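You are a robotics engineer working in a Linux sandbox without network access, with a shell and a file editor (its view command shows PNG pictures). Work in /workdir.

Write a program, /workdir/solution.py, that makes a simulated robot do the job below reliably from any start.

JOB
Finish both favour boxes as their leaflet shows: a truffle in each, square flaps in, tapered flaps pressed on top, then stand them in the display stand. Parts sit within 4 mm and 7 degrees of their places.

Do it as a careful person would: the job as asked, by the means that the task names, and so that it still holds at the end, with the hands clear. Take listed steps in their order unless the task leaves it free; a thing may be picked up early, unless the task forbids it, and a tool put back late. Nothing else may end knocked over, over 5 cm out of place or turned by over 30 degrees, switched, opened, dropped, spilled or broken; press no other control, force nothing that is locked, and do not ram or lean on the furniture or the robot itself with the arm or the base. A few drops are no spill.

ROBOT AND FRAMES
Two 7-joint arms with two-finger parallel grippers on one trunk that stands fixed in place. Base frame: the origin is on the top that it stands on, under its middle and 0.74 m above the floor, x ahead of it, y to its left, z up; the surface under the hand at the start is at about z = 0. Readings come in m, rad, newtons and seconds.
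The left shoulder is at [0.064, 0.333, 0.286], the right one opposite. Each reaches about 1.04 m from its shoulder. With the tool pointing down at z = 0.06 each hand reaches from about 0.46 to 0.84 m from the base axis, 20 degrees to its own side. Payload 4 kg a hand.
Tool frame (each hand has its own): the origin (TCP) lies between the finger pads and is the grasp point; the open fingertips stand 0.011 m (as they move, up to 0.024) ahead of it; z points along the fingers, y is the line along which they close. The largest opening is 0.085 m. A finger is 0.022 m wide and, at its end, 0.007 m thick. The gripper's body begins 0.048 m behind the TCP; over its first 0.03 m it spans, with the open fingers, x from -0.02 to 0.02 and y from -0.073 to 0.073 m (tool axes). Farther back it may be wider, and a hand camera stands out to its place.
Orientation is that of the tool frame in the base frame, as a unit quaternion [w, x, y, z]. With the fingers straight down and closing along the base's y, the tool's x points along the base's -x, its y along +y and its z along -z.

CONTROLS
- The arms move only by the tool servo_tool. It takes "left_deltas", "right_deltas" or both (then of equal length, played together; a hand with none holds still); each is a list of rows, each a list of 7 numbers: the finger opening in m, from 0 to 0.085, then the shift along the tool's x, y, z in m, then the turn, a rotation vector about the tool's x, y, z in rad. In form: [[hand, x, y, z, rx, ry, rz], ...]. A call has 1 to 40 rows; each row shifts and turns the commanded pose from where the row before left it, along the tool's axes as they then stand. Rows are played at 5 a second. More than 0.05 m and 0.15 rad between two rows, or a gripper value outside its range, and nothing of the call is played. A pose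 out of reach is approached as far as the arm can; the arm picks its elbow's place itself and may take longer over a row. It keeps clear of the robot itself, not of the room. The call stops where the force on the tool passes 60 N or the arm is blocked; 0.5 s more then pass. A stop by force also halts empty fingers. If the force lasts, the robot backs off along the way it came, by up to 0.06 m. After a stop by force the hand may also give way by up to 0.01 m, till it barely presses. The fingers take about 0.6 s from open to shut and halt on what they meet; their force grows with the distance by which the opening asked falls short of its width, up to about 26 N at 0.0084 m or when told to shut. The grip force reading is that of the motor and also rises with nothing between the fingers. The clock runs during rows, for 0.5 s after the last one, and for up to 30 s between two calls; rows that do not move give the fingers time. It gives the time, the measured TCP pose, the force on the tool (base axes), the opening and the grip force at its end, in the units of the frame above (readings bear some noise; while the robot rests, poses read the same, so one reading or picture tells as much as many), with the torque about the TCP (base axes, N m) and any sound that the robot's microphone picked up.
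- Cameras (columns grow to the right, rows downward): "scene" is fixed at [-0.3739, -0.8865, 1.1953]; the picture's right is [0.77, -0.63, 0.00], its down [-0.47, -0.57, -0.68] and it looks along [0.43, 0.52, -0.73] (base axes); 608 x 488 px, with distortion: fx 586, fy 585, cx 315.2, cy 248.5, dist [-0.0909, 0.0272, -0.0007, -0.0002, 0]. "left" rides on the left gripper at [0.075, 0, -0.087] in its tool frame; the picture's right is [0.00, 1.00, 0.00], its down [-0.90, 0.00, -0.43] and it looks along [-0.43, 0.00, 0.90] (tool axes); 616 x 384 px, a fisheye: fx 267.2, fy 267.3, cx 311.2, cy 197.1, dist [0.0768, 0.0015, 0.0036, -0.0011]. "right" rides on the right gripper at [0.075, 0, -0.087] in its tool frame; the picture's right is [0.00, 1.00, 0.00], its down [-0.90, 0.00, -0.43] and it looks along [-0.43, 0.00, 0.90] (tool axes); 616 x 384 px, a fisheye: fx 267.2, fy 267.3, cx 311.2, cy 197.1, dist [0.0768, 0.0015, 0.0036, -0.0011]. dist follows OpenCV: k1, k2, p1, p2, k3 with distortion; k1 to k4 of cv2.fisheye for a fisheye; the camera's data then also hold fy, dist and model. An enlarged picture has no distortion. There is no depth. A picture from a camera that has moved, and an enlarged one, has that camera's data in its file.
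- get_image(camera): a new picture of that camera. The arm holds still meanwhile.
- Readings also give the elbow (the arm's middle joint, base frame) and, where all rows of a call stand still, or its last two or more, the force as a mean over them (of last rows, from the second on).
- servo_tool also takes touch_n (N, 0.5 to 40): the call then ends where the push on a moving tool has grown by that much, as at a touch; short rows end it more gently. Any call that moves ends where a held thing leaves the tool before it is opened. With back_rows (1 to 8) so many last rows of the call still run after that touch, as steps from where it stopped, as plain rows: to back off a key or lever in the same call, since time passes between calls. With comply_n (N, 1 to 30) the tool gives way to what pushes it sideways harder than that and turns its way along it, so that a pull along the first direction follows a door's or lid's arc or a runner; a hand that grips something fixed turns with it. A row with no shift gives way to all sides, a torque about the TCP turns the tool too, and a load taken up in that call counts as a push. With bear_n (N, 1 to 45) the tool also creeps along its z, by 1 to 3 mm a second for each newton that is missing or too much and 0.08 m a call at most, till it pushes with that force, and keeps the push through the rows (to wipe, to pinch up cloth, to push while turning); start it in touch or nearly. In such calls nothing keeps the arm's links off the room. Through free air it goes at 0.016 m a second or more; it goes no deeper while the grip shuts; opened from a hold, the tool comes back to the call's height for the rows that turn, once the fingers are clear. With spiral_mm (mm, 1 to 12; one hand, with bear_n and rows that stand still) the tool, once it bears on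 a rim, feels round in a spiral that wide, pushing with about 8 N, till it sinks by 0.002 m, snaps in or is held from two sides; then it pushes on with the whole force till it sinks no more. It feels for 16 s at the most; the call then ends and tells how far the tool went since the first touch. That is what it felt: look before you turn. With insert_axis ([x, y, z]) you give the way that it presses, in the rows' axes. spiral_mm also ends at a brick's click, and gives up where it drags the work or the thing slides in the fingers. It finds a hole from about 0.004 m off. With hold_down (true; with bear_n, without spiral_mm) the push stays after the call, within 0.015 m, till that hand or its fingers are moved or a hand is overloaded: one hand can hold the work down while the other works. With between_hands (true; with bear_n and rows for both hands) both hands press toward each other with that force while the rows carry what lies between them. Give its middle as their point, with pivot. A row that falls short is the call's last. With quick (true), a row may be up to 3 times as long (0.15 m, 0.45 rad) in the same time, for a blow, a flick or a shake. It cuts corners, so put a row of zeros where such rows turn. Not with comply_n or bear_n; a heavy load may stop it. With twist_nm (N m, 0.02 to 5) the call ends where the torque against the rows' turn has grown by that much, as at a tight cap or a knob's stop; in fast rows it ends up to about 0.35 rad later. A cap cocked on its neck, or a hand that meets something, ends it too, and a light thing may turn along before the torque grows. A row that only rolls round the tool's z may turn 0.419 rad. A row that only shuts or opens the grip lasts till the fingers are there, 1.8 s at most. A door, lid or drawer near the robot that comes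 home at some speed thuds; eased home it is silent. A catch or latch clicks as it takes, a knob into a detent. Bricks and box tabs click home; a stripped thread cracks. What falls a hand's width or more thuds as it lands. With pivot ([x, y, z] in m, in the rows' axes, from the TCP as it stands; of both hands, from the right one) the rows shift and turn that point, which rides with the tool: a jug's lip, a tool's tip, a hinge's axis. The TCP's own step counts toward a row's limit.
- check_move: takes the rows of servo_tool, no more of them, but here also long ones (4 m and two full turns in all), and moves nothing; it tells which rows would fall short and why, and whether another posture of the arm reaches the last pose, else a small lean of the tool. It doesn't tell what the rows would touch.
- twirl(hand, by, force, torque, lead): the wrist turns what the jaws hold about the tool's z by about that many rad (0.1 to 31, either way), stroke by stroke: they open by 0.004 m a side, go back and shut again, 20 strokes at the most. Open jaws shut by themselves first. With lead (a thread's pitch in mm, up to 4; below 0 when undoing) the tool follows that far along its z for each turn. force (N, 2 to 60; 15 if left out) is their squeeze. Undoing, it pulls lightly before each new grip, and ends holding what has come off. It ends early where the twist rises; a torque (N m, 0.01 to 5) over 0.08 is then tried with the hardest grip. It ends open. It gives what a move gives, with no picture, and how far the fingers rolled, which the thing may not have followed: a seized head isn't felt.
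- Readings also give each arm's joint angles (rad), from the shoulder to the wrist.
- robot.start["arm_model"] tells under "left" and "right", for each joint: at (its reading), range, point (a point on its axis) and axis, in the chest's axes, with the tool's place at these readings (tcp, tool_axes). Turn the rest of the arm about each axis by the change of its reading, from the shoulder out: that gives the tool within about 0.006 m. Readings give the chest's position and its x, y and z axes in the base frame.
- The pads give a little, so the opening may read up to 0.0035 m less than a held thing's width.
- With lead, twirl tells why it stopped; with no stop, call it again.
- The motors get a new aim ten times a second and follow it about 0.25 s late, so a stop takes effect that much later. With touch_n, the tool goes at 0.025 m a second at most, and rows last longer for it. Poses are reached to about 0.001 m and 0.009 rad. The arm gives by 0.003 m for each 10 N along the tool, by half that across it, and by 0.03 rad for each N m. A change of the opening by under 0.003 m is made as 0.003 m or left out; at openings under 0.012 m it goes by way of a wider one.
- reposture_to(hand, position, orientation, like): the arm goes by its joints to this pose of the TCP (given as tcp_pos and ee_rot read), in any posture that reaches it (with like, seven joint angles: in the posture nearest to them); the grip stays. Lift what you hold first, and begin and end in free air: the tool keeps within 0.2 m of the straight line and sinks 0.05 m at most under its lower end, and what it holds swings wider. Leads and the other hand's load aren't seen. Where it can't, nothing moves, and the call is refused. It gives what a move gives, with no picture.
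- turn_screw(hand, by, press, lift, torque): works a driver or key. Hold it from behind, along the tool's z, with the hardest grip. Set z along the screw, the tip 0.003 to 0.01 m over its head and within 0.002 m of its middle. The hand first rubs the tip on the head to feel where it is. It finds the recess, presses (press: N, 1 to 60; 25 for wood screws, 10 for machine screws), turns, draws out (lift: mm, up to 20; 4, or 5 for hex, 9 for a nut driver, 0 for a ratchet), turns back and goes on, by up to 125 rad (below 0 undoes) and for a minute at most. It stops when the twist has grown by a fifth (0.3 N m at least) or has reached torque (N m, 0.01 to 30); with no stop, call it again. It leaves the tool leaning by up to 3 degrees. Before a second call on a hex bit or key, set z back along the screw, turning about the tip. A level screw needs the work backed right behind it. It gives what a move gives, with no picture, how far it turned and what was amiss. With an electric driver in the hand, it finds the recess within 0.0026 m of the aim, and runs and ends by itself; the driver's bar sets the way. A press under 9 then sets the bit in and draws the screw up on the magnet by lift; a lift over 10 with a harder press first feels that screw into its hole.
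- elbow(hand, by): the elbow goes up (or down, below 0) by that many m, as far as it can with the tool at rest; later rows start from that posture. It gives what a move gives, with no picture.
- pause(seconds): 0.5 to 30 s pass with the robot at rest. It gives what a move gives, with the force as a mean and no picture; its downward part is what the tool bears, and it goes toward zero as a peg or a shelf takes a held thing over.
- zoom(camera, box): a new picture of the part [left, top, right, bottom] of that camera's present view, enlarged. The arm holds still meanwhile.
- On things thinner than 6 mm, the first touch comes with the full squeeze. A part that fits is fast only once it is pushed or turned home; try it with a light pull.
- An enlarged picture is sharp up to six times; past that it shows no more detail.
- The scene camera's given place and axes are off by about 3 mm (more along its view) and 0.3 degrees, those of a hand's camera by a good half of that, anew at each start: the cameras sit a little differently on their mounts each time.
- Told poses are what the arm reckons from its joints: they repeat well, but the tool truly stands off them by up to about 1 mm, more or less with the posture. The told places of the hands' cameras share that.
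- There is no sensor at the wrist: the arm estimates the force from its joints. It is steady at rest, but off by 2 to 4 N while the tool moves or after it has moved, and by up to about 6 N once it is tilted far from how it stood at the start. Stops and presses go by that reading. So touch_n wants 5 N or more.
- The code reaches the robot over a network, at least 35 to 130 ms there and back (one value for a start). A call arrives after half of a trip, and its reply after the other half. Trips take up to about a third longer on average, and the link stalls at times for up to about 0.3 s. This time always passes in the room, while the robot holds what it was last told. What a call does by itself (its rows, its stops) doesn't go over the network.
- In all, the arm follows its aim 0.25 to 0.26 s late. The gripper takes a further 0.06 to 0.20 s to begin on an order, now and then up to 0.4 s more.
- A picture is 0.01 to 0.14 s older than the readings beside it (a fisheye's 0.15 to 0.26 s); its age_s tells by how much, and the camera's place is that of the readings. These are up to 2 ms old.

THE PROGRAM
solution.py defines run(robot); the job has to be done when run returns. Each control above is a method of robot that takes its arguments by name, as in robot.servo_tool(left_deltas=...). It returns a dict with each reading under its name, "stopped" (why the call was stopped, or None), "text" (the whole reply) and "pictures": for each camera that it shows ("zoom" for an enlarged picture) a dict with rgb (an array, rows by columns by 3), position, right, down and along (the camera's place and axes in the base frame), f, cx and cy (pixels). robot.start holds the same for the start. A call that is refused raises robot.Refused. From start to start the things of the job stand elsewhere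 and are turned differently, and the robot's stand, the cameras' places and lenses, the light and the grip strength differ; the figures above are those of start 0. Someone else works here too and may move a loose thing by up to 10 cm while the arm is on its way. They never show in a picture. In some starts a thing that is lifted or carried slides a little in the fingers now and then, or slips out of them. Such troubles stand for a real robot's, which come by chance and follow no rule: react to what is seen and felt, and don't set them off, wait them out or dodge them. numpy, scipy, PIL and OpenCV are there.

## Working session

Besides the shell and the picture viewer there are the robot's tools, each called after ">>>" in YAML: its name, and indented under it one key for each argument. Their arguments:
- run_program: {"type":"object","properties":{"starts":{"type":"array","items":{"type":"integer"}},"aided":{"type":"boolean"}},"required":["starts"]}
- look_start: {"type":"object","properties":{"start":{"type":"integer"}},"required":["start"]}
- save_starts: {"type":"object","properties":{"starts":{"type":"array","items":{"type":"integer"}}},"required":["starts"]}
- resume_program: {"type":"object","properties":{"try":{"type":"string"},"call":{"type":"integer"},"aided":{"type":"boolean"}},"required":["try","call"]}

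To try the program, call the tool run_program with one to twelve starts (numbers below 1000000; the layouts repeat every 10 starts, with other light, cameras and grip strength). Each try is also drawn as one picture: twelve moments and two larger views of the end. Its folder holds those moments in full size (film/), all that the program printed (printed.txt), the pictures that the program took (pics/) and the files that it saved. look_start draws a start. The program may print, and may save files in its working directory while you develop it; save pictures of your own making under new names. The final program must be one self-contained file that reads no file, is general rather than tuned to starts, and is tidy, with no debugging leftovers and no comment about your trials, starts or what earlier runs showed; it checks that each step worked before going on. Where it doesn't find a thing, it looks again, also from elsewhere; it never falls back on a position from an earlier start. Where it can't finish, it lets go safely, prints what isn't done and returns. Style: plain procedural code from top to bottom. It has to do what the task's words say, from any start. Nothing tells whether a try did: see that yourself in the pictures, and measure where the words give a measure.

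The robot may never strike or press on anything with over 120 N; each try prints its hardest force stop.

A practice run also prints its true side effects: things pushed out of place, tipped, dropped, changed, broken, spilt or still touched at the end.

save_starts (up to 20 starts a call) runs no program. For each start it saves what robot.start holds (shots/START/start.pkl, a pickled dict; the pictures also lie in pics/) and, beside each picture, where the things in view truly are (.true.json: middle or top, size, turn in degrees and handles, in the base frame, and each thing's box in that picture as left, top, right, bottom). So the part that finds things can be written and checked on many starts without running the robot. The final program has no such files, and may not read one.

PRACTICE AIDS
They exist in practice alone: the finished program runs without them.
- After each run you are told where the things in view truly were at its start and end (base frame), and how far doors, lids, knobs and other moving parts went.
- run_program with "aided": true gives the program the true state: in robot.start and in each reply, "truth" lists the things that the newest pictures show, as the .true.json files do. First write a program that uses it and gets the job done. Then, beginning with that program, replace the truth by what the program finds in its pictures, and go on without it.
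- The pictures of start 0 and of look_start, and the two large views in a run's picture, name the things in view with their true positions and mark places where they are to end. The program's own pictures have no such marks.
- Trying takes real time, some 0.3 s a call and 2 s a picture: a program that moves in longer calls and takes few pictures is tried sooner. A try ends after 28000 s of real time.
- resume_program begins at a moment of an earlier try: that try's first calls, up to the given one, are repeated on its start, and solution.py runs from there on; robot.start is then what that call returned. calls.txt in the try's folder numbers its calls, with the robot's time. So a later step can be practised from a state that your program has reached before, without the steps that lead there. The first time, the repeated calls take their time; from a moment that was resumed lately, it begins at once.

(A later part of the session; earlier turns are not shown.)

```bash
cd /workdir && sed -n 830,1246p solution.py
```

```text
    free = (points[..., 2] - floor_under(points, scene, 0.003)).min(1) > 0.0009
    covers = np.where(free, np.minimum(shifts[:, 2], 0.011 - np.abs(shifts[:, 0])), -np.inf)
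    best = np.argmax(covers - np.abs(shifts[:, 0]) / 5)
    return covers[best], truffle + axes @ shifts[best], points[best]


def truffle_grasps(bot, scene, truffle, others):
    """Poses for pinching a truffle, best first, each with how far the pads reach past its middle."""
    grasps = []
    for angle in range(-180, 31, 15):
        for lean in range(-40, 46, 5):
            axes = pointing_down(*truffle, angle, lean)[1]
            cover, tip, points = deepest_pinch(scene, truffle, axes)
            pose = advanced((tip, axes), -tip_length(TRUFFLE_WIDTH))
            room = min(room_for_hand(bot, scene, advanced(pose, -back)) for back in (0, 0.05, 0.1))
            apart = all(np.linalg.norm((points - other)[:, :2], axis=1).min() > 0.016 for other in others)
            failed = any(np.linalg.norm(pose[0] - position) < 0.02 and np.linalg.norm(turn_between(axes, tried)) < 0.6
                         for position, tried in scene.failed_pinches)
            if np.isfinite(cover) and room > 0.003 and apart:
                rating = (1000 * min(cover, 0.007) + 300 * min(room - 0.025, 0)
                          - abs(lean) / 12 - abs(angle + 90) / 100 - 10 * failed)
                grasps.append((rating, pose, cover))
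    return [grasp[1:] for grasp in sorted(grasps, key=lambda grasp: -grasp[0])]


def choose_grasp(bot, grasps):
    """The first of the grasps that the arm reaches, if possible with some play for a correction."""
    for play in (0.006, 0):
        for pose, depth in grasps:
            round_it = [(pose[0] + play * level(angle), pose[1]) for angle in (0, 90, 180, 270)]
            if in_reach(bot, "left", raised(advanced(pose, -0.1), CLEAR), advanced(pose, -0.1), pose, *round_it):
                return pose, depth
    raise Trouble("the truffle is out of reach")


def pinch_truffle(bot, scene):
    """Close the left fingers on a truffle; gives the grip's depth, the truffle's place and the others'."""
    truffle, *others = search_truffles(bot, scene)
    pose, depth = choose_grasp(bot, truffle_grasps(bot, scene, truffle, others))
    scene.failed_pinches.append(pose)
    move(bot, "left", raised(advanced(pose, -0.1), CLEAR), advanced(pose, -0.1))
    for back in (0.06, 0.024):
        blocked = move(bot, "left", advanced(pose, -back), step=0.02, touch=8)
        picture = look(bot, "left", truffle, 0.035)
        shifts = [on_plane(picture, pixel, truffle[2])[0] - truffle for pixel, _ in golden_spots(picture)]
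        shift = min(shifts, key=np.linalg.norm, default=None)
        if blocked or shift is None or np.linalg.norm(shift) > 0.008:
            move(bot, "left", advanced(pose, -0.1))
            raise Trouble("the way to the truffle is blocked" if blocked else "the truffle is no longer in its place")
    pose = pose[0] + shift, pose[1]
    if move(bot, "left", advanced(pose, -0.02), pose, step=0.005, touch=6):
        depth -= (pose[0] - bot.aim["left"][0]) @ pose[1][:, 2] + 0.001
        move(bot, "left", advanced(bot.aim["left"], -0.001))
    if depth < -0.004 or grip(bot, "left", TRUFFLE_SHUT) < TRUFFLE_SHUT + 0.0015:
        grip(bot, "left", TRUFFLE_OPEN)
        move(bot, "left", advanced(bot.aim["left"], -0.1), step=0.02)
        raise Trouble("the fingers missed the truffle")
    scene.failed_pinches.clear()
    bot.load["left"] = SimpleNamespace(safe_place=bot.aim["left"], opening=TRUFFLE_LOOSE)
    return depth, truffle, others


def pick_truffle(bot, scene):
    """Grip a truffle. One that a wall keeps the fingers from is first set into the open part of the tray."""
    depth, truffle, others = pinch_truffle(bot, scene)
    if depth < 0.004 and scene.tray:
        middle, axes = scene.tray
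        middle = at_height(middle, TRAY_FLOOR + TRUFFLE_RISE + 0.002)
        places = [middle + axes[:, 0] * along for along in (-0.03, 0, 0.03)]
        free = [place for place in places if all(np.linalg.norm(place - other) > 0.045 for other in others)]
        place = min(free or places, key=lambda place: np.linalg.norm(place - truffle - [0, 0.03, 0]))
        start = bot.aim["left"]
        end = start[0] + place - truffle, start[1]
        in_tray = beyond(truffle, scene.tray, TRAY_HALF) < -TRUFFLE_RISE
        height = start[0][2] + (0.002 if in_tray else 0.03)
        if room_for_hand(bot, scene, end) > 0.003 and np.linalg.norm(place - truffle) < 0.2:
            move(bot, "left", raised(start, height), raised(end, height), end, step=0.008)
            release(bot, "left")
            move(bot, "left", advanced(end, -0.1), step=0.02)
            pinch_truffle(bot, scene)


def carry_truffle(bot, scene, box):
    """Bring the truffle beside a box, low and clear of the cradle: one that falls from high up rolls away."""
    start, axes = raised(bot.aim["left"], LOW), down(mouth_heading(box) + ACROSS_TAPERS)
    x = max(other.pose[0][0] for other in scene.boxes) + 0.115
    corner = np.array([x, max(start[0][1], start[0][1] / 2 - 0.04), LOW]), axes
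    for short in (0, 0.06, 0.12):
        route = [start, corner, (np.array([x, box.pose[0][1] - short, LOW]), axes)]
        if way_is_free(bot, scene, route) and in_reach(bot, "left", *route, raised(route[-1], CLEAR)):
            break
    else:
        route = [advanced(bot.aim["left"], -0.1)]
    move(bot, "left", *route, step=0.016)


def fill(bot, scene, index):
    if "left" not in bot.load:
        box = inspect(bot, scene, "left", index, camera_over, TRUFFLE_OPEN)
        if truffle_inside(box.picture, box.pose):
            return
        pick_truffle(bot, scene)
        carry_truffle(bot, scene, box)
    box = inspect(bot, scene, "left", index, fingers_over)
    if width(bot, "left") < TRUFFLE_SHUT + 0.0015:
        release(bot, "left")
        raise Trouble("the truffle slipped from the fingers")
    position, axes = fingers_over(bot, box)
    move(bot, "left", (position, axes))
    move(bot, "left", (position - 0.04 * UP, axes), step=0.01)
    release(bot, "left")
    move(bot, "left", (position, axes), step=0.02)
    box = inspect(bot, scene, "left", index, camera_over, TRUFFLE_OPEN)
    if not truffle_inside(box.picture, box.pose):
        raise Trouble("the truffle is not in the box")


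# ---------------------------------------------------------------- flaps

def fingertips_at(box, turn, opening, height):
    """The right hand's pose with its fingertips at this height over a box's base."""
    position = at_height(box.pose[0], BASE_IN_CRADLE + height + tip_length(opening))
    return position, down(mouth_heading(box) + turn)


def across_squares(_, box):
    return fingertips_at(box, ACROSS_SQUARES, WIDE_OPEN, 0.06)


def across_tapers(_, box):
    return fingertips_at(box, ACROSS_TAPERS, WIDE_OPEN, 0.06)


def fold(bot, box, turn, openings, height, press):
    """Straddle two flaps, fold them in by closing the fingers just over the base, and press them down."""
    move(bot, "right", fingertips_at(box, turn, openings[0], 0.04), opening=openings[0])
    if move(bot, "right", fingertips_at(box, turn, openings[0], height), step=0.005, touch=8):
        move(bot, "right", fingertips_at(box, turn, openings[0], 0.04))
        raise Trouble("the fingers met a flap on their way down")
    for opening in openings[1:]:
        move(bot, "right", fingertips_at(box, turn, opening, height), opening=opening)
    move(bot, "right", fingertips_at(box, turn, openings[-1], -press), step=0.002)
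    move(bot, "right", fingertips_at(box, turn, openings[-1], 0.04), step=0.01)


def fold_squares(bot, scene, index):
    """Each flap clicks as it catches; the pair is pressed again if it isn't both heard and seen to be in."""
    clicks = bot.clicks
    for press in (0.0015, 0.0025):
        box = inspect(bot, scene, "right", index, across_squares, WIDE_OPEN)
        fold(bot, box, ACROSS_SQUARES, (0.064, 0.055, 0.045, 0.036), 0.005, press)
        box = inspect(bot, scene, "right", index, across_tapers, WIDE_OPEN)
        flat = box.stage == "squares in" and np.degrees(box.flaps[:2]).min() > 80
        if flat and bot.clicks - clicks >= 2:
            return
    if not flat and bot.clicks - clicks < 2:
        raise Trouble("the square flaps do not stay in")


def fold_tapers(bot, scene, index):
    clicks = bot.clicks
    for press in (0.0015, 0.0025):
        box = inspect(bot, scene, "right", index, across_tapers, WIDE_OPEN)
        fold(bot, box, ACROSS_TAPERS, (WIDE_OPEN, 0.078, 0.067, 0.053, 0.04, 0.016), 0.0065, press)
        box = inspect(bot, scene, "right", index, across_tapers, WIDE_OPEN)
        if box.stage == "closed" and bot.clicks - clicks >= 2:
            return
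    if box.stage != "closed" and bot.clicks - clicks < 2:
        raise Trouble("the tapered flaps do not stay down")


# ---------------------------------------------------------------- from the cradle to the stand

def held_box(bot, hand):
    """Fit the box in a hand anew, since it may have slid; gives its pose in the base frame."""
    tool, load = measured(bot, hand), bot.load[hand]
    guess = ridden(tool, load.pose)
    along, radius = (0.02, 0.05) if load.pose[1][2, 2] > 0.9 else (0.04, 0.07)
    picture = look(bot, hand, advanced(guess, along)[0], radius)
    fits = [fit([picture], "red", box_shape, (guess[0] + tool[1] @ [x, 0, z], guess[1]), JAW_PLAY, basis=tool[1])
            for x, z in ((0, 0), (0, 0.006), (0, 0.012), (0.006, 0), (-0.006, 0))]
    best = max(fits, key=lambda box: box.support)
    if best.match < 0.5:
        if width(bot, hand) < bot.opening[hand] + 0.0005:
            del bot.load[hand]
        raise Trouble(f"the box is not in the {hand} hand as it should be")
    load.pose = ridden(inverse(tool), best.pose)
    return best.pose


def take_base(bot, pose, span, hold):
    """Close the right fingers across a base that is this wide, and lift it a little."""
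    if move(bot, "right", pose, opening=min(span + 0.02, WIDE_OPEN), step=0.015, touch=8):
        move(bot, "right", advanced(pose, -0.06))
        raise Trouble("the fingers met something on their way down")
    if not span - 0.002 < grip(bot, "right", span - 0.0025) < span + 0.009:
        grip(bot, "right", WIDE_OPEN)
        raise Trouble("the fingers missed the box")
    bot.load["right"] = SimpleNamespace(pose=hold, safe_place=pose, opening=WIDE_OPEN)
    move(bot, "right", (pose[0] + 0.033 * UP, pose[1]), step=0.01)


def lift_box(bot, scene):
    """Take the nearest box out of the cradle by the sides of its base."""
    box = inspect(bot, scene, "right", -1, across_tapers, WIDE_OPEN)
    take_base(bot, (at_height(box.pose[0], BASE_IN_CRADLE - 0.003), across_tapers(bot, box)[1]), SIDE, BASE_HOLD)
    scene.boxes.pop()


def take_band(bot, scene, box):
    """Close the left fingers on the band at the mouth of the box that has this pose."""
    pose = ridden(box, inverse(BAND_HOLD))
    move(bot, "left", advanced(pose, -0.035), opening=0.03)
    move(bot, "left", pose, step=0.015)
    if not 0.0006 < grip(bot, "left", 0.0) < 0.006:
        grip(bot, "left", 0.03)
        move(bot, "left", advanced(pose, -0.06))
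        raise Trouble("the left fingers missed the box's band")
    bot.load["left"] = SimpleNamespace(pose=BAND_HOLD, opening=0.03,
                                       safe_place=ridden(scene.wells[-1], inverse(BAND_HOLD)))


def search_fallen(bot, scene):
    """A close picture of the box that has left the hands, and its pose; None if it is back in the cradle."""
    pictures = []
    for viewpoint in FALL_VIEWS:
        go(bot, "right", viewpoint, WIDE_OPEN)
        pictures.append(look(bot, "right"))
    guess = loose_box_in(pictures, [box.pose[0] for box in scene.boxes] + scene.displayed)
    if guess:
        middle = advanced(guess, HEIGHT / 2)[0]
        for viewpoint in sorted(FALL_VIEWS, key=lambda view: np.linalg.norm(view[0] - middle)):
            go(bot, "right", viewpoint)
            picture = look(bot, "right", middle, 0.08)
            seen = fit([picture], "red", box_shape, guess, LOOSE_PLAY)
            if seen.match > 0.45:
                return picture, seen.pose
    search_cradle(bot, scene, "right", len(scene.wells))
    return None


def second_look(bot, hand, picture, box):
    """A fallen box's pose, from an earlier picture and a new one."""
    seen = fit([picture, look(bot, hand, advanced(box, HEIGHT / 2)[0], 0.08)], "red", box_shape, box, LOOSE_PLAY)
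    if seen.match < 0.35:
        raise Trouble("the fallen box is not where it was seen")
    return seen.pose


def base_grasp(bot, scene, box):
    """The steepest pose in which the right fingers straddle a fallen box's base, and the span between them."""
    grasps = []
    for angle, span, depth in BASE_GRIPS:
        tips = np.array([[x, y * (span / 2 + 0.017), tip_length(span)] for x in (-0.011, 0.011) for y in (-1, 1)])
        for pitch in range(0, 136, 15):
            axes = box[1] @ rotation(UP * np.radians(angle)) @ rotation([0, -np.radians(pitch), 0])
            pose = advanced((advanced(box, 0.009)[0], axes), depth - tip_length(span))
            points = pose[0] + tips @ axes.T
            room = min(room_for_hand(bot, scene, advanced(pose, -back)) for back in (0, 0.06, 0.12))
            if axes[2, 2] < -0.5 and room > 0.003 and (points[:, 2] > floor_under(points, scene, 0.003)).all():
                grasps.append((pose, span))
    for pose, span in sorted(grasps, key=lambda grasp: grasp[0][1][2, 2]):
        if in_reach(bot, "right", MID_TURN, raised(advanced(pose, -0.12), CLEAR), pose, raised(pose, 0.28)):
            return pose, span
    raise Trouble("the fallen box is out of reach")


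def pick_up_box(bot, scene, picture, box):
    """Take up a box that has fallen: by its band if it stands more or less upright, else by its base."""
    if box[1][2, 2] > 0.8:
        rest(bot, "right")
        box = turned_toward(box, level(-90))
        go(bot, "left", advanced(ridden(box, inverse(BAND_HOLD)), -0.065), 0.04)
        take_band(bot, scene, second_look(bot, "left", picture, box))
        move(bot, "left", raised(bot.aim["left"], 0.22), step=0.015)
        return
    pose, span = base_grasp(bot, scene, box)
    hold = ridden(inverse(pose), box)
    move(bot, "right", MID_TURN, raised(advanced(pose, -0.12), CLEAR), advanced(pose, -0.12))
    pose = ridden(second_look(bot, "right", picture, box), inverse(hold))
    move(bot, "right", advanced(pose, -0.06))
    take_base(bot, pose, span, hold)


def offer_box(bot):
    """Hold the box out toward the left hand, rolled so that the arm reaches it and stays away from the wall."""
    move(bot, "right", raised(bot.aim["right"], 0.28))
    for roll in (0, 180, 30, 210, -30, 150, 60, 240, -60, 120, 90, 270):
        pose = ridden((OFFERED[0], OFFERED[1] @ rotation(UP * np.radians(roll))), inverse(bot.load["right"].pose))
        if pose[1][0, 2] > -0.1 and pose[1][2, 2] < 0.3:
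            for route in ([WAY_TO_OFFER, pose], [MID_TURN, pose]):
                if in_reach(bot, "right", *route, advanced(pose, -0.06), WAY_IN["right"][0]):
                    move(bot, "right", *route)
                    return
    raise Trouble("the right hand cannot hold the box out")


def pass_box(bot, scene):
    """Take the box from the right hand into the left one."""
    offer_box(bot)
    box = turned_toward(held_box(bot, "right"), [0.9, 0, 0.4])
    move(bot, "left", WAY_IN["left"][0], advanced(ridden(box, inverse(BAND_HOLD)), -0.065), opening=0.04)
    box = turned_toward(held_box(bot, "right"), box[1][:, 0])
    seen = fit([look(bot, "left", advanced(box, 0.08)[0], 0.08)], "red", box_shape, box,
               [0.002, 0.003, 0.001, 0.02, 0.01, 0.02])
    take_band(bot, scene, seen.pose if seen.match > 0.5 else box)
    release(bot, "right")
    move(bot, "right", advanced(bot.aim["right"], -0.06))
    move(bot, "right", WAY_IN["right"][0])


def well_in(picture, well):
    shift, _ = best_shift(picture, "green", well_shape(), well, grid(0.02, 0.002))
    return fit([picture], "green", well_shape, (well[0] + shift, well[1]), [0.005, 0.005, 0, 0, 0, 0.1])


def seat_box(bot, scene):
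    """Lower the held box into the farthest of the empty wells, and let it go there."""
    load = bot.load["left"]
    move(bot, "left", STAND_VIEWS[0])
    for back, height in ((0.04, 0.06), (0.025, 0.025)):
        middle, axes = well = scene.wells[-1]
        move(bot, "left", ridden((middle + axes @ [-back, 0, height], axes), inverse(load.pose)))
        held_box(bot, "left")
        seen = well_in(look(bot, "left", middle, 0.06), well)
        if seen.match < 0.3:
            search_stand(bot, scene, len(scene.wells))
            raise Trouble("the well is no longer in its place")
        scene.wells[-1] = seen.pose
    position, axes = ridden(scene.wells[-1], inverse(load.pose))
    move(bot, "left", (position + 0.02 * UP, axes), step=0.015)
    move(bot, "left", (position - 0.012 * UP, axes), step=0.002, touch=5)
    if bot.aim["left"][0][2] > position[2] + 0.009:
        move(bot, "left", raised(bot.aim["left"], 0.22), step=0.015)
        raise Trouble("the box did not sink into the well")
    release(bot, "left")
    move(bot, "left", raised(bot.aim["left"], 0.2), step=0.015)


def check_seated(bot, scene):
    """See that the box stands true in its well; one that doesn't is lifted again."""
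    middle, axes = scene.wells[-1]
    position, tool_axes = bot.aim["left"]
    for shift in ([0, 0, 0], [-0.04, 0, 0.02], [0, 0.04, 0.02]):
        move(bot, "left", (position + axes @ shift, tool_axes))
        seen = fit([look(bot, "left", middle + 0.04 * UP, 0.07)], "red", box_shape, (middle, axes),
                   [0.004, 0.004, 0.002, 0.05, 0.05, 0.1])
        if seen.match > 0.65:
            break
    else:
        raise Trouble("the box is not to be seen in its well")
    offset, turn = seen.pose[0] - middle, turn_between(axes, seen.pose[1])
    if np.linalg.norm(offset[:2]) > 0.005 or offset[2] > 0.008 or np.linalg.norm(turn) > np.radians(5):
        take_band(bot, scene, seen.pose)
        move(bot, "left", raised(bot.aim["left"], 0.22), step=0.015)
        raise Trouble("the box does not stand true in its well")


def display(bot, scene):
    """Take the next box from wherever it has got to into the next well."""
    if "left" not in bot.load:
        rest(bot, "left")
    if not bot.load:
        fallen = len(scene.boxes) < len(scene.wells) and search_fallen(bot, scene)
        if fallen:
            pick_up_box(bot, scene, *fallen)
        else:
            lift_box(bot, scene)
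    if "left" not in bot.load:
        pass_box(bot, scene)
    rest(bot, "right")
    seat_box(bot, scene)
    check_seated(bot, scene)
    scene.displayed.append(scene.wells.pop()[0])


# ---------------------------------------------------------------- the job

def run(robot):
    bot = connect(robot)
    scene = SimpleNamespace(cradle=None, stand=None, tray=None, boxes=[], stages=["open"], wells=[], displayed=[],
                            failed_pinches=[])
    undone = ["filling the boxes", "folding the square flaps", "folding the tapered flaps", "standing the boxes"]
    try:
        rest(bot, "right")
        rest(bot, "left")
        with_retries(search_stand, bot, scene, 2)
        with_retries(search_cradle, bot, scene, "left", 2)
        with_retries(calibrate, bot, scene, "left", (fingers_over, camera_over))
        for index in (0, 1):
            with_retries(fill, bot, scene, index, tries=8)
        undone.pop(0)

        rest(bot, "left")
        with_retries(calibrate, bot, scene, "right", (across_tapers, across_squares))
        scene.stages = ["open", "squares in"]
        for index in (1, 0):
            with_retries(fold_squares, bot, scene, index)
        undone.pop(0)

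        scene.stages = ["squares in", "closed"]
        for index in (0, 1):
            with_retries(fold_tapers, bot, scene, index)
        undone.pop(0)

        scene.stages = ["closed"]
        while scene.wells:
            with_retries(display, bot, scene, tries=6)
        print("Both boxes are filled, closed and standing in the stand.")
    except (Trouble, robot.Refused) as trouble:
        print(f"Stopping: {trouble}. Not done: {', '.join(undone)}.")

    for hand in sorted(bot.aim, key=lambda hand: hand in bot.load):
        try:
            let_go(bot, hand)
        except (Trouble, robot.Refused) as trouble:
            print(f"The {hand} hand stays where it is: {trouble}.")
```

>>> run_program:
  starts: [110,111,112,113,114,115,116,117,118,119]

```text
start 110: the program ran to its end; ended at 367 s after 233 calls; force stops 0; side effects: none; picture: runs/036_start110/film.png
truly, at the start (base frame, m): display stand middle [0.209, -0.188, 0.011], turned -84.0 degrees; favour box middle [0.11, 0.181, 0.07], turned -87.0 degrees; wrapped truffle middle [0.079, -0.161, 0.015], turned -96.0 degrees; favour box middle [0.116, 0.051, 0.07], turned -87.0 degrees; wrapped truffle middle [0.041, -0.249, 0.015], turned 18.0 degrees; favour box leaflet middle [0.412, 0.061, 0.133], turned -89.0 degrees; folded cream t-shirt middle [0.312, -0.655, 0.031], turned -89.0 degrees; folded cream t-shirt middle [0.315, -0.651, 0.01], turned -91.0 degrees; second favour box back square flap middle [0.135, 0.035, 0.143], turned to 6.0 degrees (shut 90.0, open 6.0); second favour box back tapered flap middle [0.136, 0.072, 0.143], turned to -15.0 degrees (shut 90.0, open -15.0); second favour box front tapered flap middle [0.098, 0.03, 0.144], turned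 to -16.0 degrees (shut 90.0, open -16.0); second favour box front square flap middle [0.1, 0.067, 0.144], turned to 5.0 degrees (shut 90.0, open 5.0); first favour box back square flap middle [0.129, 0.165, 0.143], turned to 6.0 degrees (shut 90.0, open 6.0); first favour box back tapered flap middle [0.131, 0.202, 0.143], turned to -15.0 degrees (shut 90.0, open -15.0); first favour box front tapered flap middle [0.093, 0.16, 0.144], turned to -16.0 degrees (shut 90.0, open -16.0); first favour box front square flap middle [0.094, 0.197, 0.144], turned to 5.0 degrees (shut 90.0, open 5.0)
truly, at the end (base frame, m): display stand middle [0.209, -0.188, 0.011], turned -84.0 degrees; favour box middle [0.202, -0.124, 0.073], turned 96.0 degrees; favour box middle [0.215, -0.254, 0.073], turned 96.0 degrees; wrapped truffle middle [0.212, -0.24, 0.025], turned 36.0 degrees; folded cream t-shirt middle [0.312, -0.655, 0.031], turned -89.0 degrees; folded cream t-shirt middle [0.315, -0.651, 0.01], turned -91.0 degrees
truly, parts that move: second favour box back square flap turns from 90 (shut) to 6 (open) degrees: 6 at the start, 6 to 90.2 on the way, 89.6 at the end; second favour box back tapered flap turns from 90 (shut) to -15 (open) degrees: -15 at the start, -19.3 to 90 on the way, 89.7 at the end; second favour box front tapered flap turns from 90 (shut) to -16 (open) degrees: -16 at the start, -17.4 to 90.4 on the way, 89.7 at the end; second favour box front square flap turns from 90 (shut) to 5 (open) degrees: 5 at the start, 5 to 91 on the way, 90.7 at the end; first favour box back square flap turns from 90 (shut) to 6 (open) degrees: 6 at the start, 6 to 90.2 on the way, 89.6 at the end; first favour box back tapered flap turns from 90 (shut) to -15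 (open) degrees: -15 at the start, -16.4 to 90 on the way, 89.7 at the end; first favour box front tapered flap turns from 90 (shut) to -16 (open) degrees: -16 at the start, -18.3 to 90.4 on the way, 89.7 at the end; first favour box front square flap turns from 90 (shut) to 5 (open) degrees: 5 at the start, 5 to 91 on the way, 90.7 at the end
Both boxes are filled, closed and standing in the stand.

start 111: the program ran to its end; ended at 418 s after 252 calls; force stops 0; side effects: none; picture: runs/036_start111/film.png
truly, at the start (base frame, m): display stand middle [0.25, -0.147, 0.011], turned -85.0 degrees; favour box middle [0.113, 0.193, 0.07], turned -88.0 degrees; wrapped truffle middle [0.07, -0.144, 0.015], turned 148.0 degrees; favour box middle [0.118, 0.063, 0.07], turned -88.0 degrees; wrapped truffle middle [0.099, -0.229, 0.015], turned 109.0 degrees; favour box leaflet middle [0.436, -0.043, 0.133], turned -91.0 degrees; second favour box back square flap middle [0.137, 0.047, 0.143], turned to 6.0 degrees (shut 90.0, open 6.0); second favour box back tapered flap middle [0.139, 0.084, 0.143], turned to -15.0 degrees (shut 90.0, open -15.0); second favour box front tapered flap middle [0.101, 0.042, 0.144], turned to -16.0 degrees (shut 90.0, open -16.0); first favour box back square flap middle [0.132, 0.177, 0.143], turned to 6.0 degrees (shut 90.0, open 6.0); first favour box back tapered flap middle [0.134, 0.214, 0.143], turned to -15.0 degrees (shut 90.0, open -15.0); first favour box front tapered flap middle [0.095, 0.172, 0.144], turned to -16.0 degrees (shut 90.0, open -16.0); box cradle middle [0.114, 0.128, 0.029], turned -88.0 degrees; folded cream t-shirt middle [0.312, -0.655, 0.031], turned -89.0 degrees; folded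 cream t-shirt middle [0.315, -0.651, 0.01], turned -91.0 degrees
truly, at the end (base frame, m): display stand middle [0.25, -0.147, 0.011], turned -85.0 degrees; favour box middle [0.244, -0.083, 0.073], turned 95.0 degrees; favour box middle [0.255, -0.212, 0.073], turned 95.0 degrees; wrapped truffle middle [0.254, -0.194, 0.023], turned -129.0 degrees; folded cream t-shirt middle [0.312, -0.655, 0.031], turned -89.0 degrees; folded cream t-shirt middle [0.315, -0.651, 0.01], turned -91.0 degrees
truly, parts that move: second favour box back square flap turns from 90 (shut) to 6 (open) degrees: 6 at the start, 6 to 90.2 on the way, 89.6 at the end; second favour box back tapered flap turns from 90 (shut) to -15 (open) degrees: -15 at the start, -15.1 to 90.1 on the way, 89.7 at the end; second favour box front tapered flap turns from 90 (shut) to -16 (open) degrees: -16 at the start, -16.1 to 90.4 on the way, 89.7 at the end; first favour box back square flap turns from 90 (shut) to 6 (open) degrees: 6 at the start, 6 to 90.2 on the way, 89.6 at the end; first favour box back tapered flap turns from 90 (shut) to -15 (open) degrees: -15 at the start, -15 to 90.2 on the way, 89.7 at the end; first favour box front tapered flap turns from 90 (shut) to -16 (open) degrees: -16 at the start, -16.9 to 90.4 on the way, 89.7 at the end; second favour box front square flap turns from 90 (shut) to 5 (open) degrees: 5 at the start, 5 to 91 on the way, 90.7 at the end; first favour box front square flap turns from 90 (shut) to 5 (open) degrees: 5 at the start, 5 to 91 on the way, 90.7 at the end
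Both boxes are filled, closed and standing in the stand.

start 112: the program ran to its end; ended at 360 s after 220 calls; force stops 0; side effects: none; picture: runs/036_start112/film.png
truly, at the start (base frame, m): display stand middle [0.249, -0.17, 0.011], turned -91.0 degrees; favour box middle [0.122, 0.191, 0.07], turned -94.0 degrees; wrapped truffle middle [0.117, -0.179, 0.015], turned -80.0 degrees; favour box middle [0.113, 0.061, 0.07], turned -94.0 degrees; wrapped truffle middle [0.117, -0.231, 0.015], turned -157.0 degrees; favour box leaflet middle [0.44, -0.027, 0.133], turned -89.0 degrees; second favour box back square flap middle [0.13, 0.043, 0.143], turned to 6.0 degrees (shut 90.0, open 6.0); second favour box back tapered flap middle [0.136, 0.079, 0.143], turned to -15.0 degrees (shut 90.0, open -15.0); folded cream t-shirt middle [0.312, -0.655, 0.031], turned -89.0 degrees; second favour box front tapered flap middle [0.093, 0.042, 0.144], turned to -16.0 degrees (shut 90.0, open -16.0); folded cream t-shirt middle [0.315, -0.651, 0.01], turned -91.0 degrees; second favour box front square flap middle [0.099, 0.079, 0.144], turned to 5.0 degrees (shut 90.0, open 5.0); first favour box back square flap middle [0.139, 0.173, 0.143], turned to 6.0 degrees (shut 90.0, open 6.0); first favour box back tapered flap middle [0.145, 0.209, 0.143], turned to -15.0 degrees (shut 90.0, open -15.0); first favour box front tapered flap middle [0.102, 0.172, 0.144], turned to -16.0 degrees (shut 90.0, open -16.0); first favour box front square flap middle [0.108, 0.208, 0.144], turned to 5.0 degrees (shut 90.0, open 5.0)
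truly, at the end (base frame, m): display stand middle [0.249, -0.17, 0.011], turned -91.0 degrees; favour box middle [0.25, -0.105, 0.073], turned 89.0 degrees; favour box middle [0.248, -0.236, 0.073], turned 89.0 degrees; wrapped truffle middle [0.246, -0.222, 0.023], turned 69.0 degrees; folded cream t-shirt middle [0.312, -0.655, 0.031], turned -89.0 degrees; folded cream t-shirt middle [0.315, -0.651, 0.01], turned -91.0 degrees
truly, parts that move: second favour box back square flap turns from 90 (shut) to 6 (open) degrees: 6 at the start, 6 to 90.1 on the way, 89.6 at the end; second favour box back tapered flap turns from 90 (shut) to -15 (open) degrees: -15 at the start, -15.2 to 89.9 on the way, 89.7 at the end; second favour box front tapered flap turns from 90 (shut) to -16 (open) degrees: -16 at the start, -16 to 90.4 on the way, 89.7 at the end; second favour box front square flap turns from 90 (shut) to 5 (open) degrees: 5 at the start, 5 to 91 on the way, 90.7 at the end; first favour box back square flap turns from 90 (shut) to 6 (open) degrees: 6 at the start, 6 to 91 on the way, 89.7 at the end; first favour box back tapered flap turns from 90 (shut) to -15 (open) degrees: -15 at the start, -21.5 to 90.5 on the way, 89.7 at the end; first favour box front tapered flap turns from 90 (shut) to -16 (open) degrees: -16 at the start, -16 to 89.6 on the way, 89.6 at the end; first favour box front square flap turns from 90 (shut) to 5 (open) degrees: 5 at the start, 5 to 91 on the way, 89.7 at the end
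Both boxes are filled, closed and standing in the stand.

start 113: the program ran to its end; ended at 365 s after 219 calls; force stops 0; side effects: none; picture: runs/036_start113/film.png
truly, at the start (base frame, m): display stand middle [0.219, -0.187, 0.011], turned -99.0 degrees; favour box middle [0.111, 0.175, 0.07], turned -90.0 degrees; wrapped truffle middle [0.069, -0.168, 0.015], turned -47.0 degrees; favour box middle [0.111, 0.045, 0.07], turned -90.0 degrees; wrapped truffle middle [0.078, -0.251, 0.015], turned 5.0 degrees; favour box leaflet middle [0.422, 0.009, 0.133], turned -91.0 degrees; second favour box back square flap middle [0.129, 0.029, 0.143], turned to 6.0 degrees (shut 90.0, open 6.0); second favour box back tapered flap middle [0.133, 0.065, 0.143], turned to -15.0 degrees (shut 90.0, open -15.0); second favour box front tapered flap middle [0.093, 0.025, 0.144], turned to -16.0 degrees (shut 90.0, open -16.0); second favour box front square flap middle [0.097, 0.062, 0.144], turned to 5.0 degrees (shut 90.0, open 5.0); first favour box back square flap middle [0.129, 0.159, 0.143], turned to 6.0 degrees (shut 90.0, open 6.0); folded cream t-shirt middle [0.312, -0.655, 0.031], turned -89.0 degrees; first favour box back tapered flap middle [0.133, 0.195, 0.143], turned to -15.0 degrees (shut 90.0, open -15.0); first favour box front tapered flap middle [0.093, 0.155, 0.144], turned to -16.0 degrees (shut 90.0, open -16.0); folded cream t-shirt middle [0.315, -0.651, 0.01], turned -91.0 degrees; box cradle middle [0.11, 0.11, 0.029], turned -90.0 degrees
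truly, at the end (base frame, m): display stand middle [0.219, -0.187, 0.011], turned -99.0 degrees; favour box middle [0.229, -0.122, 0.073], turned 81.0 degrees; favour box middle [0.209, -0.252, 0.073], turned 81.0 degrees; wrapped truffle middle [0.212, -0.236, 0.023], turned 32.0 degrees; folded cream t-shirt middle [0.312, -0.655, 0.031], turned -89.0 degrees; folded cream t-shirt middle [0.315, -0.651, 0.01], turned -91.0 degrees
truly, parts that move: second favour box back square flap turns from 90 (shut) to 6 (open) degrees: 6 at the start, 6 to 90.1 on the way, 89.6 at the end; second favour box back tapered flap turns from 90 (shut) to -15 (open) degrees: -15 at the start, -15.2 to 90.3 on the way, 89.7 at the end; second favour box front tapered flap turns from 90 (shut) to -16 (open) degrees: -16 at the start, -16.3 to 90.3 on the way, 89.7 at the end; second favour box front square flap turns from 90 (shut) to 5 (open) degrees: 5 at the start, 5 to 91 on the way, 90.7 at the end; first favour box back square flap turns from 90 (shut) to 6 (open) degrees: 6 at the start, 6 to 91 on the way, 90.7 at the end; first favour box back tapered flap turns from 90 (shut) to -15 (open) degrees: -15 at the start, -15.9 to 90.3 on the way, 89.7 at the end; first favour box front tapered flap turns from 90 (shut) to -16 (open) degrees: -16 at the start, -16 to 90.1 on the way, 89.7 at the end; first favour box front square flap turns from 90 (shut) to 5 (open) degrees: 5 at the start, 5 to 90.1 on the way, 89.6 at the end
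Both boxes are filled, closed and standing in the stand.

start 114: the program ran to its end; ended at 358 s after 219 calls; force stops 0; side effects: none; picture: runs/036_start114/film.png
truly, at the start (base frame, m): display stand middle [0.247, -0.251, 0.011], turned -83.0 degrees; favour box middle [0.152, 0.176, 0.07], turned -93.0 degrees; wrapped truffle middle [0.031, -0.179, 0.015], turned 20.0 degrees; favour box middle [0.146, 0.046, 0.07], turned -93.0 degrees; wrapped truffle middle [0.113, -0.265, 0.011], turned -160.0 degrees; favour box leaflet middle [0.444, -0.047, 0.133], turned -94.0 degrees; second favour box back square flap middle [0.164, 0.029, 0.143], turned to 6.0 degrees (shut 90.0, open 6.0); second favour box back tapered flap middle [0.169, 0.065, 0.143], turned to -15.0 degrees (shut 90.0, open -15.0); second favour box front tapered flap middle [0.127, 0.027, 0.144], turned to -16.0 degrees (shut 90.0, open -16.0); second favour box front square flap middle [0.132, 0.063, 0.144], turned to 5.0 degrees (shut 90.0, open 5.0); folded cream t-shirt middle [0.312, -0.655, 0.031], turned -89.0 degrees; first favour box back square flap middle [0.17, 0.159, 0.143], turned to 6.0 degrees (shut 90.0, open 6.0); folded cream t-shirt middle [0.315, -0.651, 0.01], turned -91.0 degrees; first favour box back tapered flap middle [0.175, 0.195, 0.143], turned to -15.0 degrees (shut 90.0, open -15.0); first favour box front tapered flap middle [0.133, 0.157, 0.144], turned to -16.0 degrees (shut 90.0, open -16.0); first favour box front square flap middle [0.138, 0.193, 0.144], turned to 5.0 degrees (shut 90.0, open 5.0)
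truly, at the end (base frame, m): display stand middle [0.247, -0.251, 0.011], turned -83.0 degrees; favour box middle [0.24, -0.186, 0.073], turned 97.0 degrees; favour box middle [0.255, -0.317, 0.073], turned 97.0 degrees; wrapped truffle middle [0.252, -0.302, 0.023], turned 103.0 degrees; folded cream t-shirt middle [0.312, -0.655, 0.031], turned -89.0 degrees; folded cream t-shirt middle [0.315, -0.651, 0.01], turned -91.0 degrees
truly, parts that move: second favour box back square flap turns from 90 (shut) to 6 (open) degrees: 6 at the start, 6 to 90.1 on the way, 89.6 at the end; second favour box back tapered flap turns from 90 (shut) to -15 (open) degrees: -15 at the start, -19.5 to 89.9 on the way, 89.7 at the end; second favour box front tapered flap turns from 90 (shut) to -16 (open) degrees: -16 at the start, -23.5 to 90.4 on the way, 89.7 at the end; second favour box front square flap turns from 90 (shut) to 5 (open) degrees: 5 at the start, 5 to 91 on the way, 90.7 at the end; first favour box back square flap turns from 90 (shut) to 6 (open) degrees: 6 at the start, 6 to 91 on the way, 90.7 at the end; first favour box back tapered flap turns from 90 (shut) to -15 (open) degrees: -15 at the start, -20.3 to 90.3 on the way, 89.7 at the end; first favour box front tapered flap turns from 90 (shut) to -16 (open) degrees: -16 at the start, -16.7 to 90 on the way, 89.7 at the end; first favour box front square flap turns from 90 (shut) to 5 (open) degrees: 5 at the start, 5 to 90.1 on the way, 89.6 at the end
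Both boxes are filled, closed and standing in the stand.

start 115: the program ran to its end; ended at 345 s after 218 calls; force stops 0; side effects: none; picture: runs/036_start115/film.png
truly, at the start (base frame, m): display stand middle [0.226, -0.173, 0.011], turned -92.0 degrees; favour box middle [0.111, 0.175, 0.07], turned -90.0 degrees; wrapped truffle middle [0.104, -0.164, 0.015], turned -60.0 degrees; favour box middle [0.111, 0.045, 0.07], turned -90.0 degrees; wrapped truffle middle [0.094, -0.222, 0.015], turned -20.0 degrees; favour box leaflet middle [0.442, 0.015, 0.133], turned -95.0 degrees; folded cream t-shirt middle [0.312, -0.655, 0.031], turned -89.0 degrees; folded cream t-shirt middle [0.315, -0.651, 0.01], turned -91.0 degrees; second favour box back square flap middle [0.129, 0.029, 0.143], turned to 6.0 degrees (shut 90.0, open 6.0); second favour box back tapered flap middle [0.133, 0.065, 0.143], turned to -15.0 degrees (shut 90.0, open -15.0); second favour box front tapered flap middle [0.093, 0.025, 0.144], turned to -16.0 degrees (shut 90.0, open -16.0); second favour box front square flap middle [0.096, 0.062, 0.144], turned to 5.0 degrees (shut 90.0, open 5.0); first favour box back square flap middle [0.129, 0.159, 0.143], turned to 6.0 degrees (shut 90.0, open 6.0); first favour box back tapered flap middle [0.133, 0.195, 0.143], turned to -15.0 degrees (shut 90.0, open -15.0); first favour box front tapered flap middle [0.093, 0.155, 0.144], turned to -16.0 degrees (shut 90.0, open -16.0); first favour box front square flap middle [0.096, 0.192, 0.144], turned to 5.0 degrees (shut 90.0, open 5.0)
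truly, at the end (base frame, m): display stand middle [0.226, -0.173, 0.011], turned -92.0 degrees; favour box middle [0.229, -0.109, 0.073], turned 88.0 degrees; favour box middle [0.223, -0.238, 0.073], turned 87.0 degrees; wrapped truffle middle [0.222, -0.228, 0.023], turned 65.0 degrees; folded cream t-shirt middle [0.312, -0.655, 0.031], turned -89.0 degrees; folded cream t-shirt middle [0.315, -0.651, 0.01], turned -91.0 degrees
truly, parts that move: second favour box back square flap turns from 90 (shut) to 6 (open) degrees: 6 at the start, 6 to 90.1 on the way, 89.6 at the end; second favour box back tapered flap turns from 90 (shut) to -15 (open) degrees: -15 at the start, -15 to 90 on the way, 89.7 at the end; second favour box front tapered flap turns from 90 (shut) to -16 (open) degrees: -16 at the start, -16 to 90.4 on the way, 89.7 at the end; second favour box front square flap turns from 90 (shut) to 5 (open) degrees: 5 at the start, 5 to 91 on the way, 90.7 at the end; first favour box back square flap turns from 90 (shut) to 6 (open) degrees: 6 at the start, 6 to 90.1 on the way, 89.6 at the end; first favour box back tapered flap turns from 90 (shut) to -15 (open) degrees: -15 at the start, -15.2 to 90 on the way, 89.7 at the end; first favour box front tapered flap turns from 90 (shut) to -16 (open) degrees: -16 at the start, -16.4 to 90.3 on the way, 89.7 at the end; first favour box front square flap turns from 90 (shut) to 5 (open) degrees: 5 at the start, 5 to 91 on the way, 90.7 at the end
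Both boxes are filled, closed and standing in the stand.

start 116: the program ran to its end; ended at 351 s after 220 calls; force stops 0; side effects: none; picture: runs/036_start116/film.png
truly, at the start (base frame, m): display stand middle [0.211, -0.264, 0.011], turned 86.0 degrees; favour box middle [0.152, 0.177, 0.07], turned -93.0 degrees; wrapped truffle middle [0.045, -0.166, 0.015], turned -62.0 degrees; favour box middle [0.144, 0.047, 0.07], turned -93.0 degrees; wrapped truffle middle [0.057, -0.224, 0.015], turned 151.0 degrees; favour box leaflet middle [0.418, -0.022, 0.133], turned -82.0 degrees; second favour box back square flap middle [0.162, 0.029, 0.143], turned to 6.0 degrees (shut 90.0, open 6.0); second favour box back tapered flap middle [0.167, 0.065, 0.143], turned to -15.0 degrees (shut 90.0, open -15.0); second favour box front tapered flap middle [0.125, 0.028, 0.144], turned to -16.0 degrees (shut 90.0, open -16.0); second favour box front square flap middle [0.131, 0.064, 0.144], turned to 5.0 degrees (shut 90.0, open 5.0); first favour box back square flap middle [0.169, 0.159, 0.143], turned to 6.0 degrees (shut 90.0, open 6.0); first favour box back tapered flap middle [0.175, 0.195, 0.143], turned to -15.0 degrees (shut 90.0, open -15.0); first favour box front tapered flap middle [0.133, 0.158, 0.144], turned to -16.0 degrees (shut 90.0, open -16.0); first favour box front square flap middle [0.138, 0.194, 0.144], turned to 5.0 degrees (shut 90.0, open 5.0); box cradle middle [0.147, 0.112, 0.029], turned -93.0 degrees; folded cream t-shirt middle [0.312, -0.655, 0.031], turned -89.0 degrees
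truly, at the end (base frame, m): display stand middle [0.211, -0.264, 0.011], turned 86.0 degrees; favour box middle [0.217, -0.199, 0.073], turned 86.0 degrees; favour box middle [0.206, -0.329, 0.073], turned 86.0 degrees; wrapped truffle middle [0.208, -0.313, 0.023], turned -79.0 degrees; folded cream t-shirt middle [0.312, -0.655, 0.031], turned -89.0 degrees; folded cream t-shirt middle [0.315, -0.651, 0.01], turned -91.0 degrees
truly, parts that move: second favour box back square flap turns from 90 (shut) to 6 (open) degrees: 6 at the start, 6 to 90.1 on the way, 89.6 at the end; second favour box back tapered flap turns from 90 (shut) to -15 (open) degrees: -15 at the start, -15.7 to 90.3 on the way, 89.7 at the end; second favour box front tapered flap turns from 90 (shut) to -16 (open) degrees: -16 at the start, -17.5 to 90.3 on the way, 89.7 at the end; second favour box front square flap turns from 90 (shut) to 5 (open) degrees: 5 at the start, 5 to 91 on the way, 90.7 at the end; first favour box back square flap turns from 90 (shut) to 6 (open) degrees: 6 at the start, 6 to 90.1 on the way, 89.6 at the end; first favour box back tapered flap turns from 90 (shut) to -15 (open) degrees: -15 at the start, -15 to 90.1 on the way, 89.7 at the end; first favour box front tapered flap turns from 90 (shut) to -16 (open) degrees: -16 at the start, -16 to 90.4 on the way, 89.6 at the end; first favour box front square flap turns from 90 (shut) to 5 (open) degrees: 5 at the start, 5 to 91 on the way, 90.7 at the end
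Both boxes are filled, closed and standing in the stand.

start 117: the program ran to its end; ended at 350 s after 218 calls; force stops 0; side effects: none; picture: runs/036_start117/film.png
truly, at the start (base frame, m): display stand middle [0.206, -0.187, 0.011], turned -90.0 degrees; favour box middle [0.107, 0.173, 0.07], turned -87.0 degrees; wrapped truffle middle [0.094, -0.166, 0.015], turned -50.0 degrees; favour box middle [0.114, 0.043, 0.07], turned -87.0 degrees; wrapped truffle middle [0.094, -0.225, 0.015], turned -10.0 degrees; favour box leaflet middle [0.426, 0.004, 0.133], turned -84.0 degrees; second favour box back square flap middle [0.133, 0.028, 0.143], turned to 6.0 degrees (shut 90.0, open 6.0); second favour box back tapered flap middle [0.135, 0.064, 0.143], turned to -15.0 degrees (shut 90.0, open -15.0); folded cream t-shirt middle [0.312, -0.655, 0.031], turned -89.0 degrees; folded cream t-shirt middle [0.315, -0.651, 0.01], turned -91.0 degrees; second favour box front tapered flap middle [0.097, 0.022, 0.144], turned to -16.0 degrees (shut 90.0, open -16.0); second favour box front square flap middle [0.098, 0.058, 0.144], turned to 5.0 degrees (shut 90.0, open 5.0); first favour box back square flap middle [0.126, 0.157, 0.143], turned to 6.0 degrees (shut 90.0, open 6.0); first favour box front tapered flap middle [0.09, 0.152, 0.144], turned to -16.0 degrees (shut 90.0, open -16.0); first favour box back tapered flap middle [0.127, 0.194, 0.143], turned to -15.0 degrees (shut 90.0, open -15.0); first favour box front square flap middle [0.091, 0.188, 0.144], turned to 5.0 degrees (shut 90.0, open 5.0)
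truly, at the end (base frame, m): display stand middle [0.206, -0.187, 0.011], turned -90.0 degrees; favour box middle [0.206, -0.122, 0.073], turned 90.0 degrees; favour box middle [0.205, -0.252, 0.073], turned 90.0 degrees; wrapped truffle middle [0.203, -0.244, 0.024], turned -12.0 degrees; folded cream t-shirt middle [0.312, -0.655, 0.031], turned -89.0 degrees; folded cream t-shirt middle [0.315, -0.651, 0.01], turned -91.0 degrees
truly, parts that move: second favour box back square flap turns from 90 (shut) to 6 (open) degrees: 6 at the start, 6 to 90.1 on the way, 89.6 at the end; second favour box back tapered flap turns from 90 (shut) to -15 (open) degrees: -15 at the start, -15 to 90 on the way, 89.7 at the end; second favour box front tapered flap turns from 90 (shut) to -16 (open) degrees: -16 at the start, -16.1 to 90.4 on the way, 89.7 at the end; second favour box front square flap turns from 90 (shut) to 5 (open) degrees: 5 at the start, 5 to 91 on the way, 90.6 at the end; first favour box back square flap turns from 90 (shut) to 6 (open) degrees: 6 at the start, 6 to 91 on the way, 90.7 at the end; first favour box front tapered flap turns from 90 (shut) to -16 (open) degrees: -16 at the start, -17.8 to 90.3 on the way, 89.7 at the end; first favour box back tapered flap turns from 90 (shut) to -15 (open) degrees: -15 at the start, -16.4 to 90.3 on the way, 89.7 at the end; first favour box front square flap turns from 90 (shut) to 5 (open) degrees: 5 at the start, 5 to 90.1 on the way, 89.6 at the end
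Both boxes are filled, closed and standing in the stand.

start 118: the program ran to its end; ended at 357 s after 218 calls; force stops 0; side effects: none; picture: runs/036_start118/film.png
truly, at the start (base frame, m): display stand middle [0.231, -0.163, 0.011], turned -95.0 degrees; favour box middle [0.11, 0.176, 0.07], turned -90.0 degrees; wrapped truffle middle [0.098, -0.157, 0.015], turned 17.0 degrees; favour box middle [0.11, 0.046, 0.07], turned -90.0 degrees; wrapped truffle middle [0.096, -0.225, 0.015], turned 0.0 degrees; favour box leaflet middle [0.431, -0.036, 0.133], turned -89.0 degrees; second favour box back square flap middle [0.128, 0.03, 0.143], turned to 6.0 degrees (shut 90.0, open 6.0); second favour box back tapered flap middle [0.132, 0.066, 0.143], turned to -15.0 degrees (shut 90.0, open -15.0); second favour box front tapered flap middle [0.092, 0.026, 0.144], turned to -16.0 degrees (shut 90.0, open -16.0); second favour box front square flap middle [0.095, 0.063, 0.144], turned to 5.0 degrees (shut 90.0, open 5.0); folded cream t-shirt middle [0.312, -0.655, 0.031], turned -89.0 degrees; folded cream t-shirt middle [0.315, -0.651, 0.01], turned -91.0 degrees; first favour box back square flap middle [0.128, 0.16, 0.143], turned to 6.0 degrees (shut 90.0, open 6.0); first favour box back tapered flap middle [0.131, 0.196, 0.143], turned to -15.0 degrees (shut 90.0, open -15.0); first favour box front tapered flap middle [0.092, 0.156, 0.144], turned to -16.0 degrees (shut 90.0, open -16.0); first favour box front square flap middle [0.095, 0.193, 0.144], turned to 5.0 degrees (shut 90.0, open 5.0)
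truly, at the end (base frame, m): display stand middle [0.231, -0.163, 0.011], turned -95.0 degrees; favour box middle [0.238, -0.098, 0.073], turned 85.0 degrees; favour box middle [0.225, -0.228, 0.073], turned 85.0 degrees; wrapped truffle middle [0.226, -0.217, 0.023], turned 43.0 degrees; folded cream t-shirt middle [0.312, -0.655, 0.031], turned -89.0 degrees; folded cream t-shirt middle [0.315, -0.651, 0.01], turned -91.0 degrees
truly, parts that move: second favour box back square flap turns from 90 (shut) to 6 (open) degrees: 6 at the start, 6 to 91 on the way, 90.7 at the end; second favour box back tapered flap turns from 90 (shut) to -15 (open) degrees: -15 at the start, -16.5 to 90.4 on the way, 89.7 at the end; second favour box front tapered flap turns from 90 (shut) to -16 (open) degrees: -16 at the start, -17.3 to 90.3 on the way, 89.7 at the end; second favour box front square flap turns from 90 (shut) to 5 (open) degrees: 5 at the start, 5 to 90.1 on the way, 89.6 at the end; first favour box back square flap turns from 90 (shut) to 6 (open) degrees: 6 at the start, 6 to 90.1 on the way, 89.6 at the end; first favour box back tapered flap turns from 90 (shut) to -15 (open) degrees: -15 at the start, -15.6 to 90 on the way, 89.7 at the end; first favour box front tapered flap turns from 90 (shut) to -16 (open) degrees: -16 at the start, -16.5 to 90.4 on the way, 89.7 at the end; first favour box front square flap turns from 90 (shut) to 5 (open) degrees: 5 at the start, 5 to 91 on the way, 90.7 at the end
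Both boxes are filled, closed and standing in the stand.

start 119: the program ran to its end; ended at 407 s after 255 calls; force stops 0; side effects: none; picture: runs/036_start119/film.png
truly, at the start (base frame, m): display stand middle [0.246, -0.179, 0.011], turned -92.0 degrees; favour box middle [0.129, 0.186, 0.07], turned -90.0 degrees; wrapped truffle middle [0.118, -0.178, 0.015], turned -169.0 degrees; favour box middle [0.129, 0.056, 0.07], turned -90.0 degrees; wrapped truffle middle [0.09, -0.229, 0.015], turned -13.0 degrees; folded cream t-shirt middle [0.312, -0.655, 0.031], turned -89.0 degrees; favour box leaflet middle [0.436, -0.039, 0.133], turned -93.0 degrees; folded cream t-shirt middle [0.315, -0.651, 0.01], turned -91.0 degrees; second favour box back square flap middle [0.147, 0.039, 0.143], turned to 6.0 degrees (shut 90.0, open 6.0); second favour box back tapered flap middle [0.151, 0.076, 0.143], turned to -15.0 degrees (shut 90.0, open -15.0); second favour box front tapered flap middle [0.111, 0.036, 0.144], turned to -16.0 degrees (shut 90.0, open -16.0); second favour box front square flap middle [0.114, 0.072, 0.144], turned to 5.0 degrees (shut 90.0, open 5.0); first favour box back square flap middle [0.147, 0.169, 0.143], turned to 6.0 degrees (shut 90.0, open 6.0); first favour box back tapered flap middle [0.151, 0.206, 0.143], turned to -15.0 degrees (shut 90.0, open -15.0); first favour box front tapered flap middle [0.111, 0.166, 0.144], turned to -16.0 degrees (shut 90.0, open -16.0); first favour box front square flap middle [0.114, 0.202, 0.144], turned to 5.0 degrees (shut 90.0, open 5.0)
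truly, at the end (base frame, m): display stand middle [0.246, -0.179, 0.011], turned -92.0 degrees; favour box middle [0.248, -0.115, 0.073], turned 88.0 degrees; favour box middle [0.244, -0.245, 0.073], turned 88.0 degrees; wrapped truffle middle [0.245, -0.229, 0.024], turned 161.0 degrees; folded cream t-shirt middle [0.312, -0.655, 0.031], turned -89.0 degrees; folded cream t-shirt middle [0.315, -0.651, 0.01], turned -91.0 degrees
truly, parts that move: second favour box back square flap turns from 90 (shut) to 6 (open) degrees: 6 at the start, 6 to 91 on the way, 90.7 at the end; second favour box back tapered flap turns from 90 (shut) to -15 (open) degrees: -15 at the start, -15.4 to 90.4 on the way, 89.7 at the end; second favour box front tapered flap turns from 90 (shut) to -16 (open) degrees: -16 at the start, -17.2 to 90 on the way, 89.7 at the end; second favour box front square flap turns from 90 (shut) to 5 (open) degrees: 5 at the start, 5 to 90.1 on the way, 89.6 at the end; first favour box back square flap turns from 90 (shut) to 6 (open) degrees: 6 at the start, 6 to 90.1 on the way, 89.6 at the end; first favour box back tapered flap turns from 90 (shut) to -15 (open) degrees: -15 at the start, -15 to 90 on the way, 89.7 at the end; first favour box front tapered flap turns from 90 (shut) to -16 (open) degrees: -16 at the start, -17 to 90.3 on the way, 89.7 at the end; first favour box front square flap turns from 90 (shut) to 5 (open) degrees: 5 at the start, 5 to 91 on the way, 90.7 at the end
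Trying again: the held thing slipped out of the fingers.
Trying again: the held thing slipped out of the fingers.
Both boxes are filled, closed and standing in the stand.
```

```bash
cd /workdir; cat chk.py; python3 chk.py 036; ls runs/036_start119; cat runs/036_start119/printed.txt; grep -n -i "left the\|stopp" runs/036_start119/calls.txt | head
```

```text
import sys,glob,json,cv2,numpy as np
# for each try: last left-camera view over each open box (after filling), and the last scene moment
rows=[]
for d in sorted(glob.glob(f'runs/{sys.argv[1]}_*')):
    views={}
    for j in sorted(glob.glob(d+'/pics/*_zoom.json')):
        c=json.load(open(j)); p=c['position']; 
        if abs(p[2]-0.292)<0.006 and -0.02<p[1]<0.25 and p[0]<0.2 and c['right'][1]>0.95:
            views[p[1]>0.115]=j[:-4]+'png'
    ims=[cv2.resize(cv2.imread(views[k]),(150,150)) for k in (True,False)]
    e=cv2.imread(sorted(glob.glob(d+'/film/*'))[-1]); h,w=e.shape[:2]
    ims.append(cv2.resize(e[int(h*.3):int(h*.75),int(w*.35):int(w*.75)],(150,150)))
    r=np.hstack(ims); cv2.putText(r,d.split('start')[1],(2,14),0,0.5,(255,255,255),1); rows.append(r)
while len(rows)%3: rows.append(rows[0]*0)
cv2.imwrite('v.png',np.vstack([np.hstack(rows[i:i+3]) for i in range(0,len(rows),3)]))
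calls.txt
film
film.png
pics
printed.txt
solution.py
Trying again: the held thing slipped out of the fingers.
Trying again: the held thing slipped out of the fingers.
Both boxes are filled, closed and standing in the stand.
```

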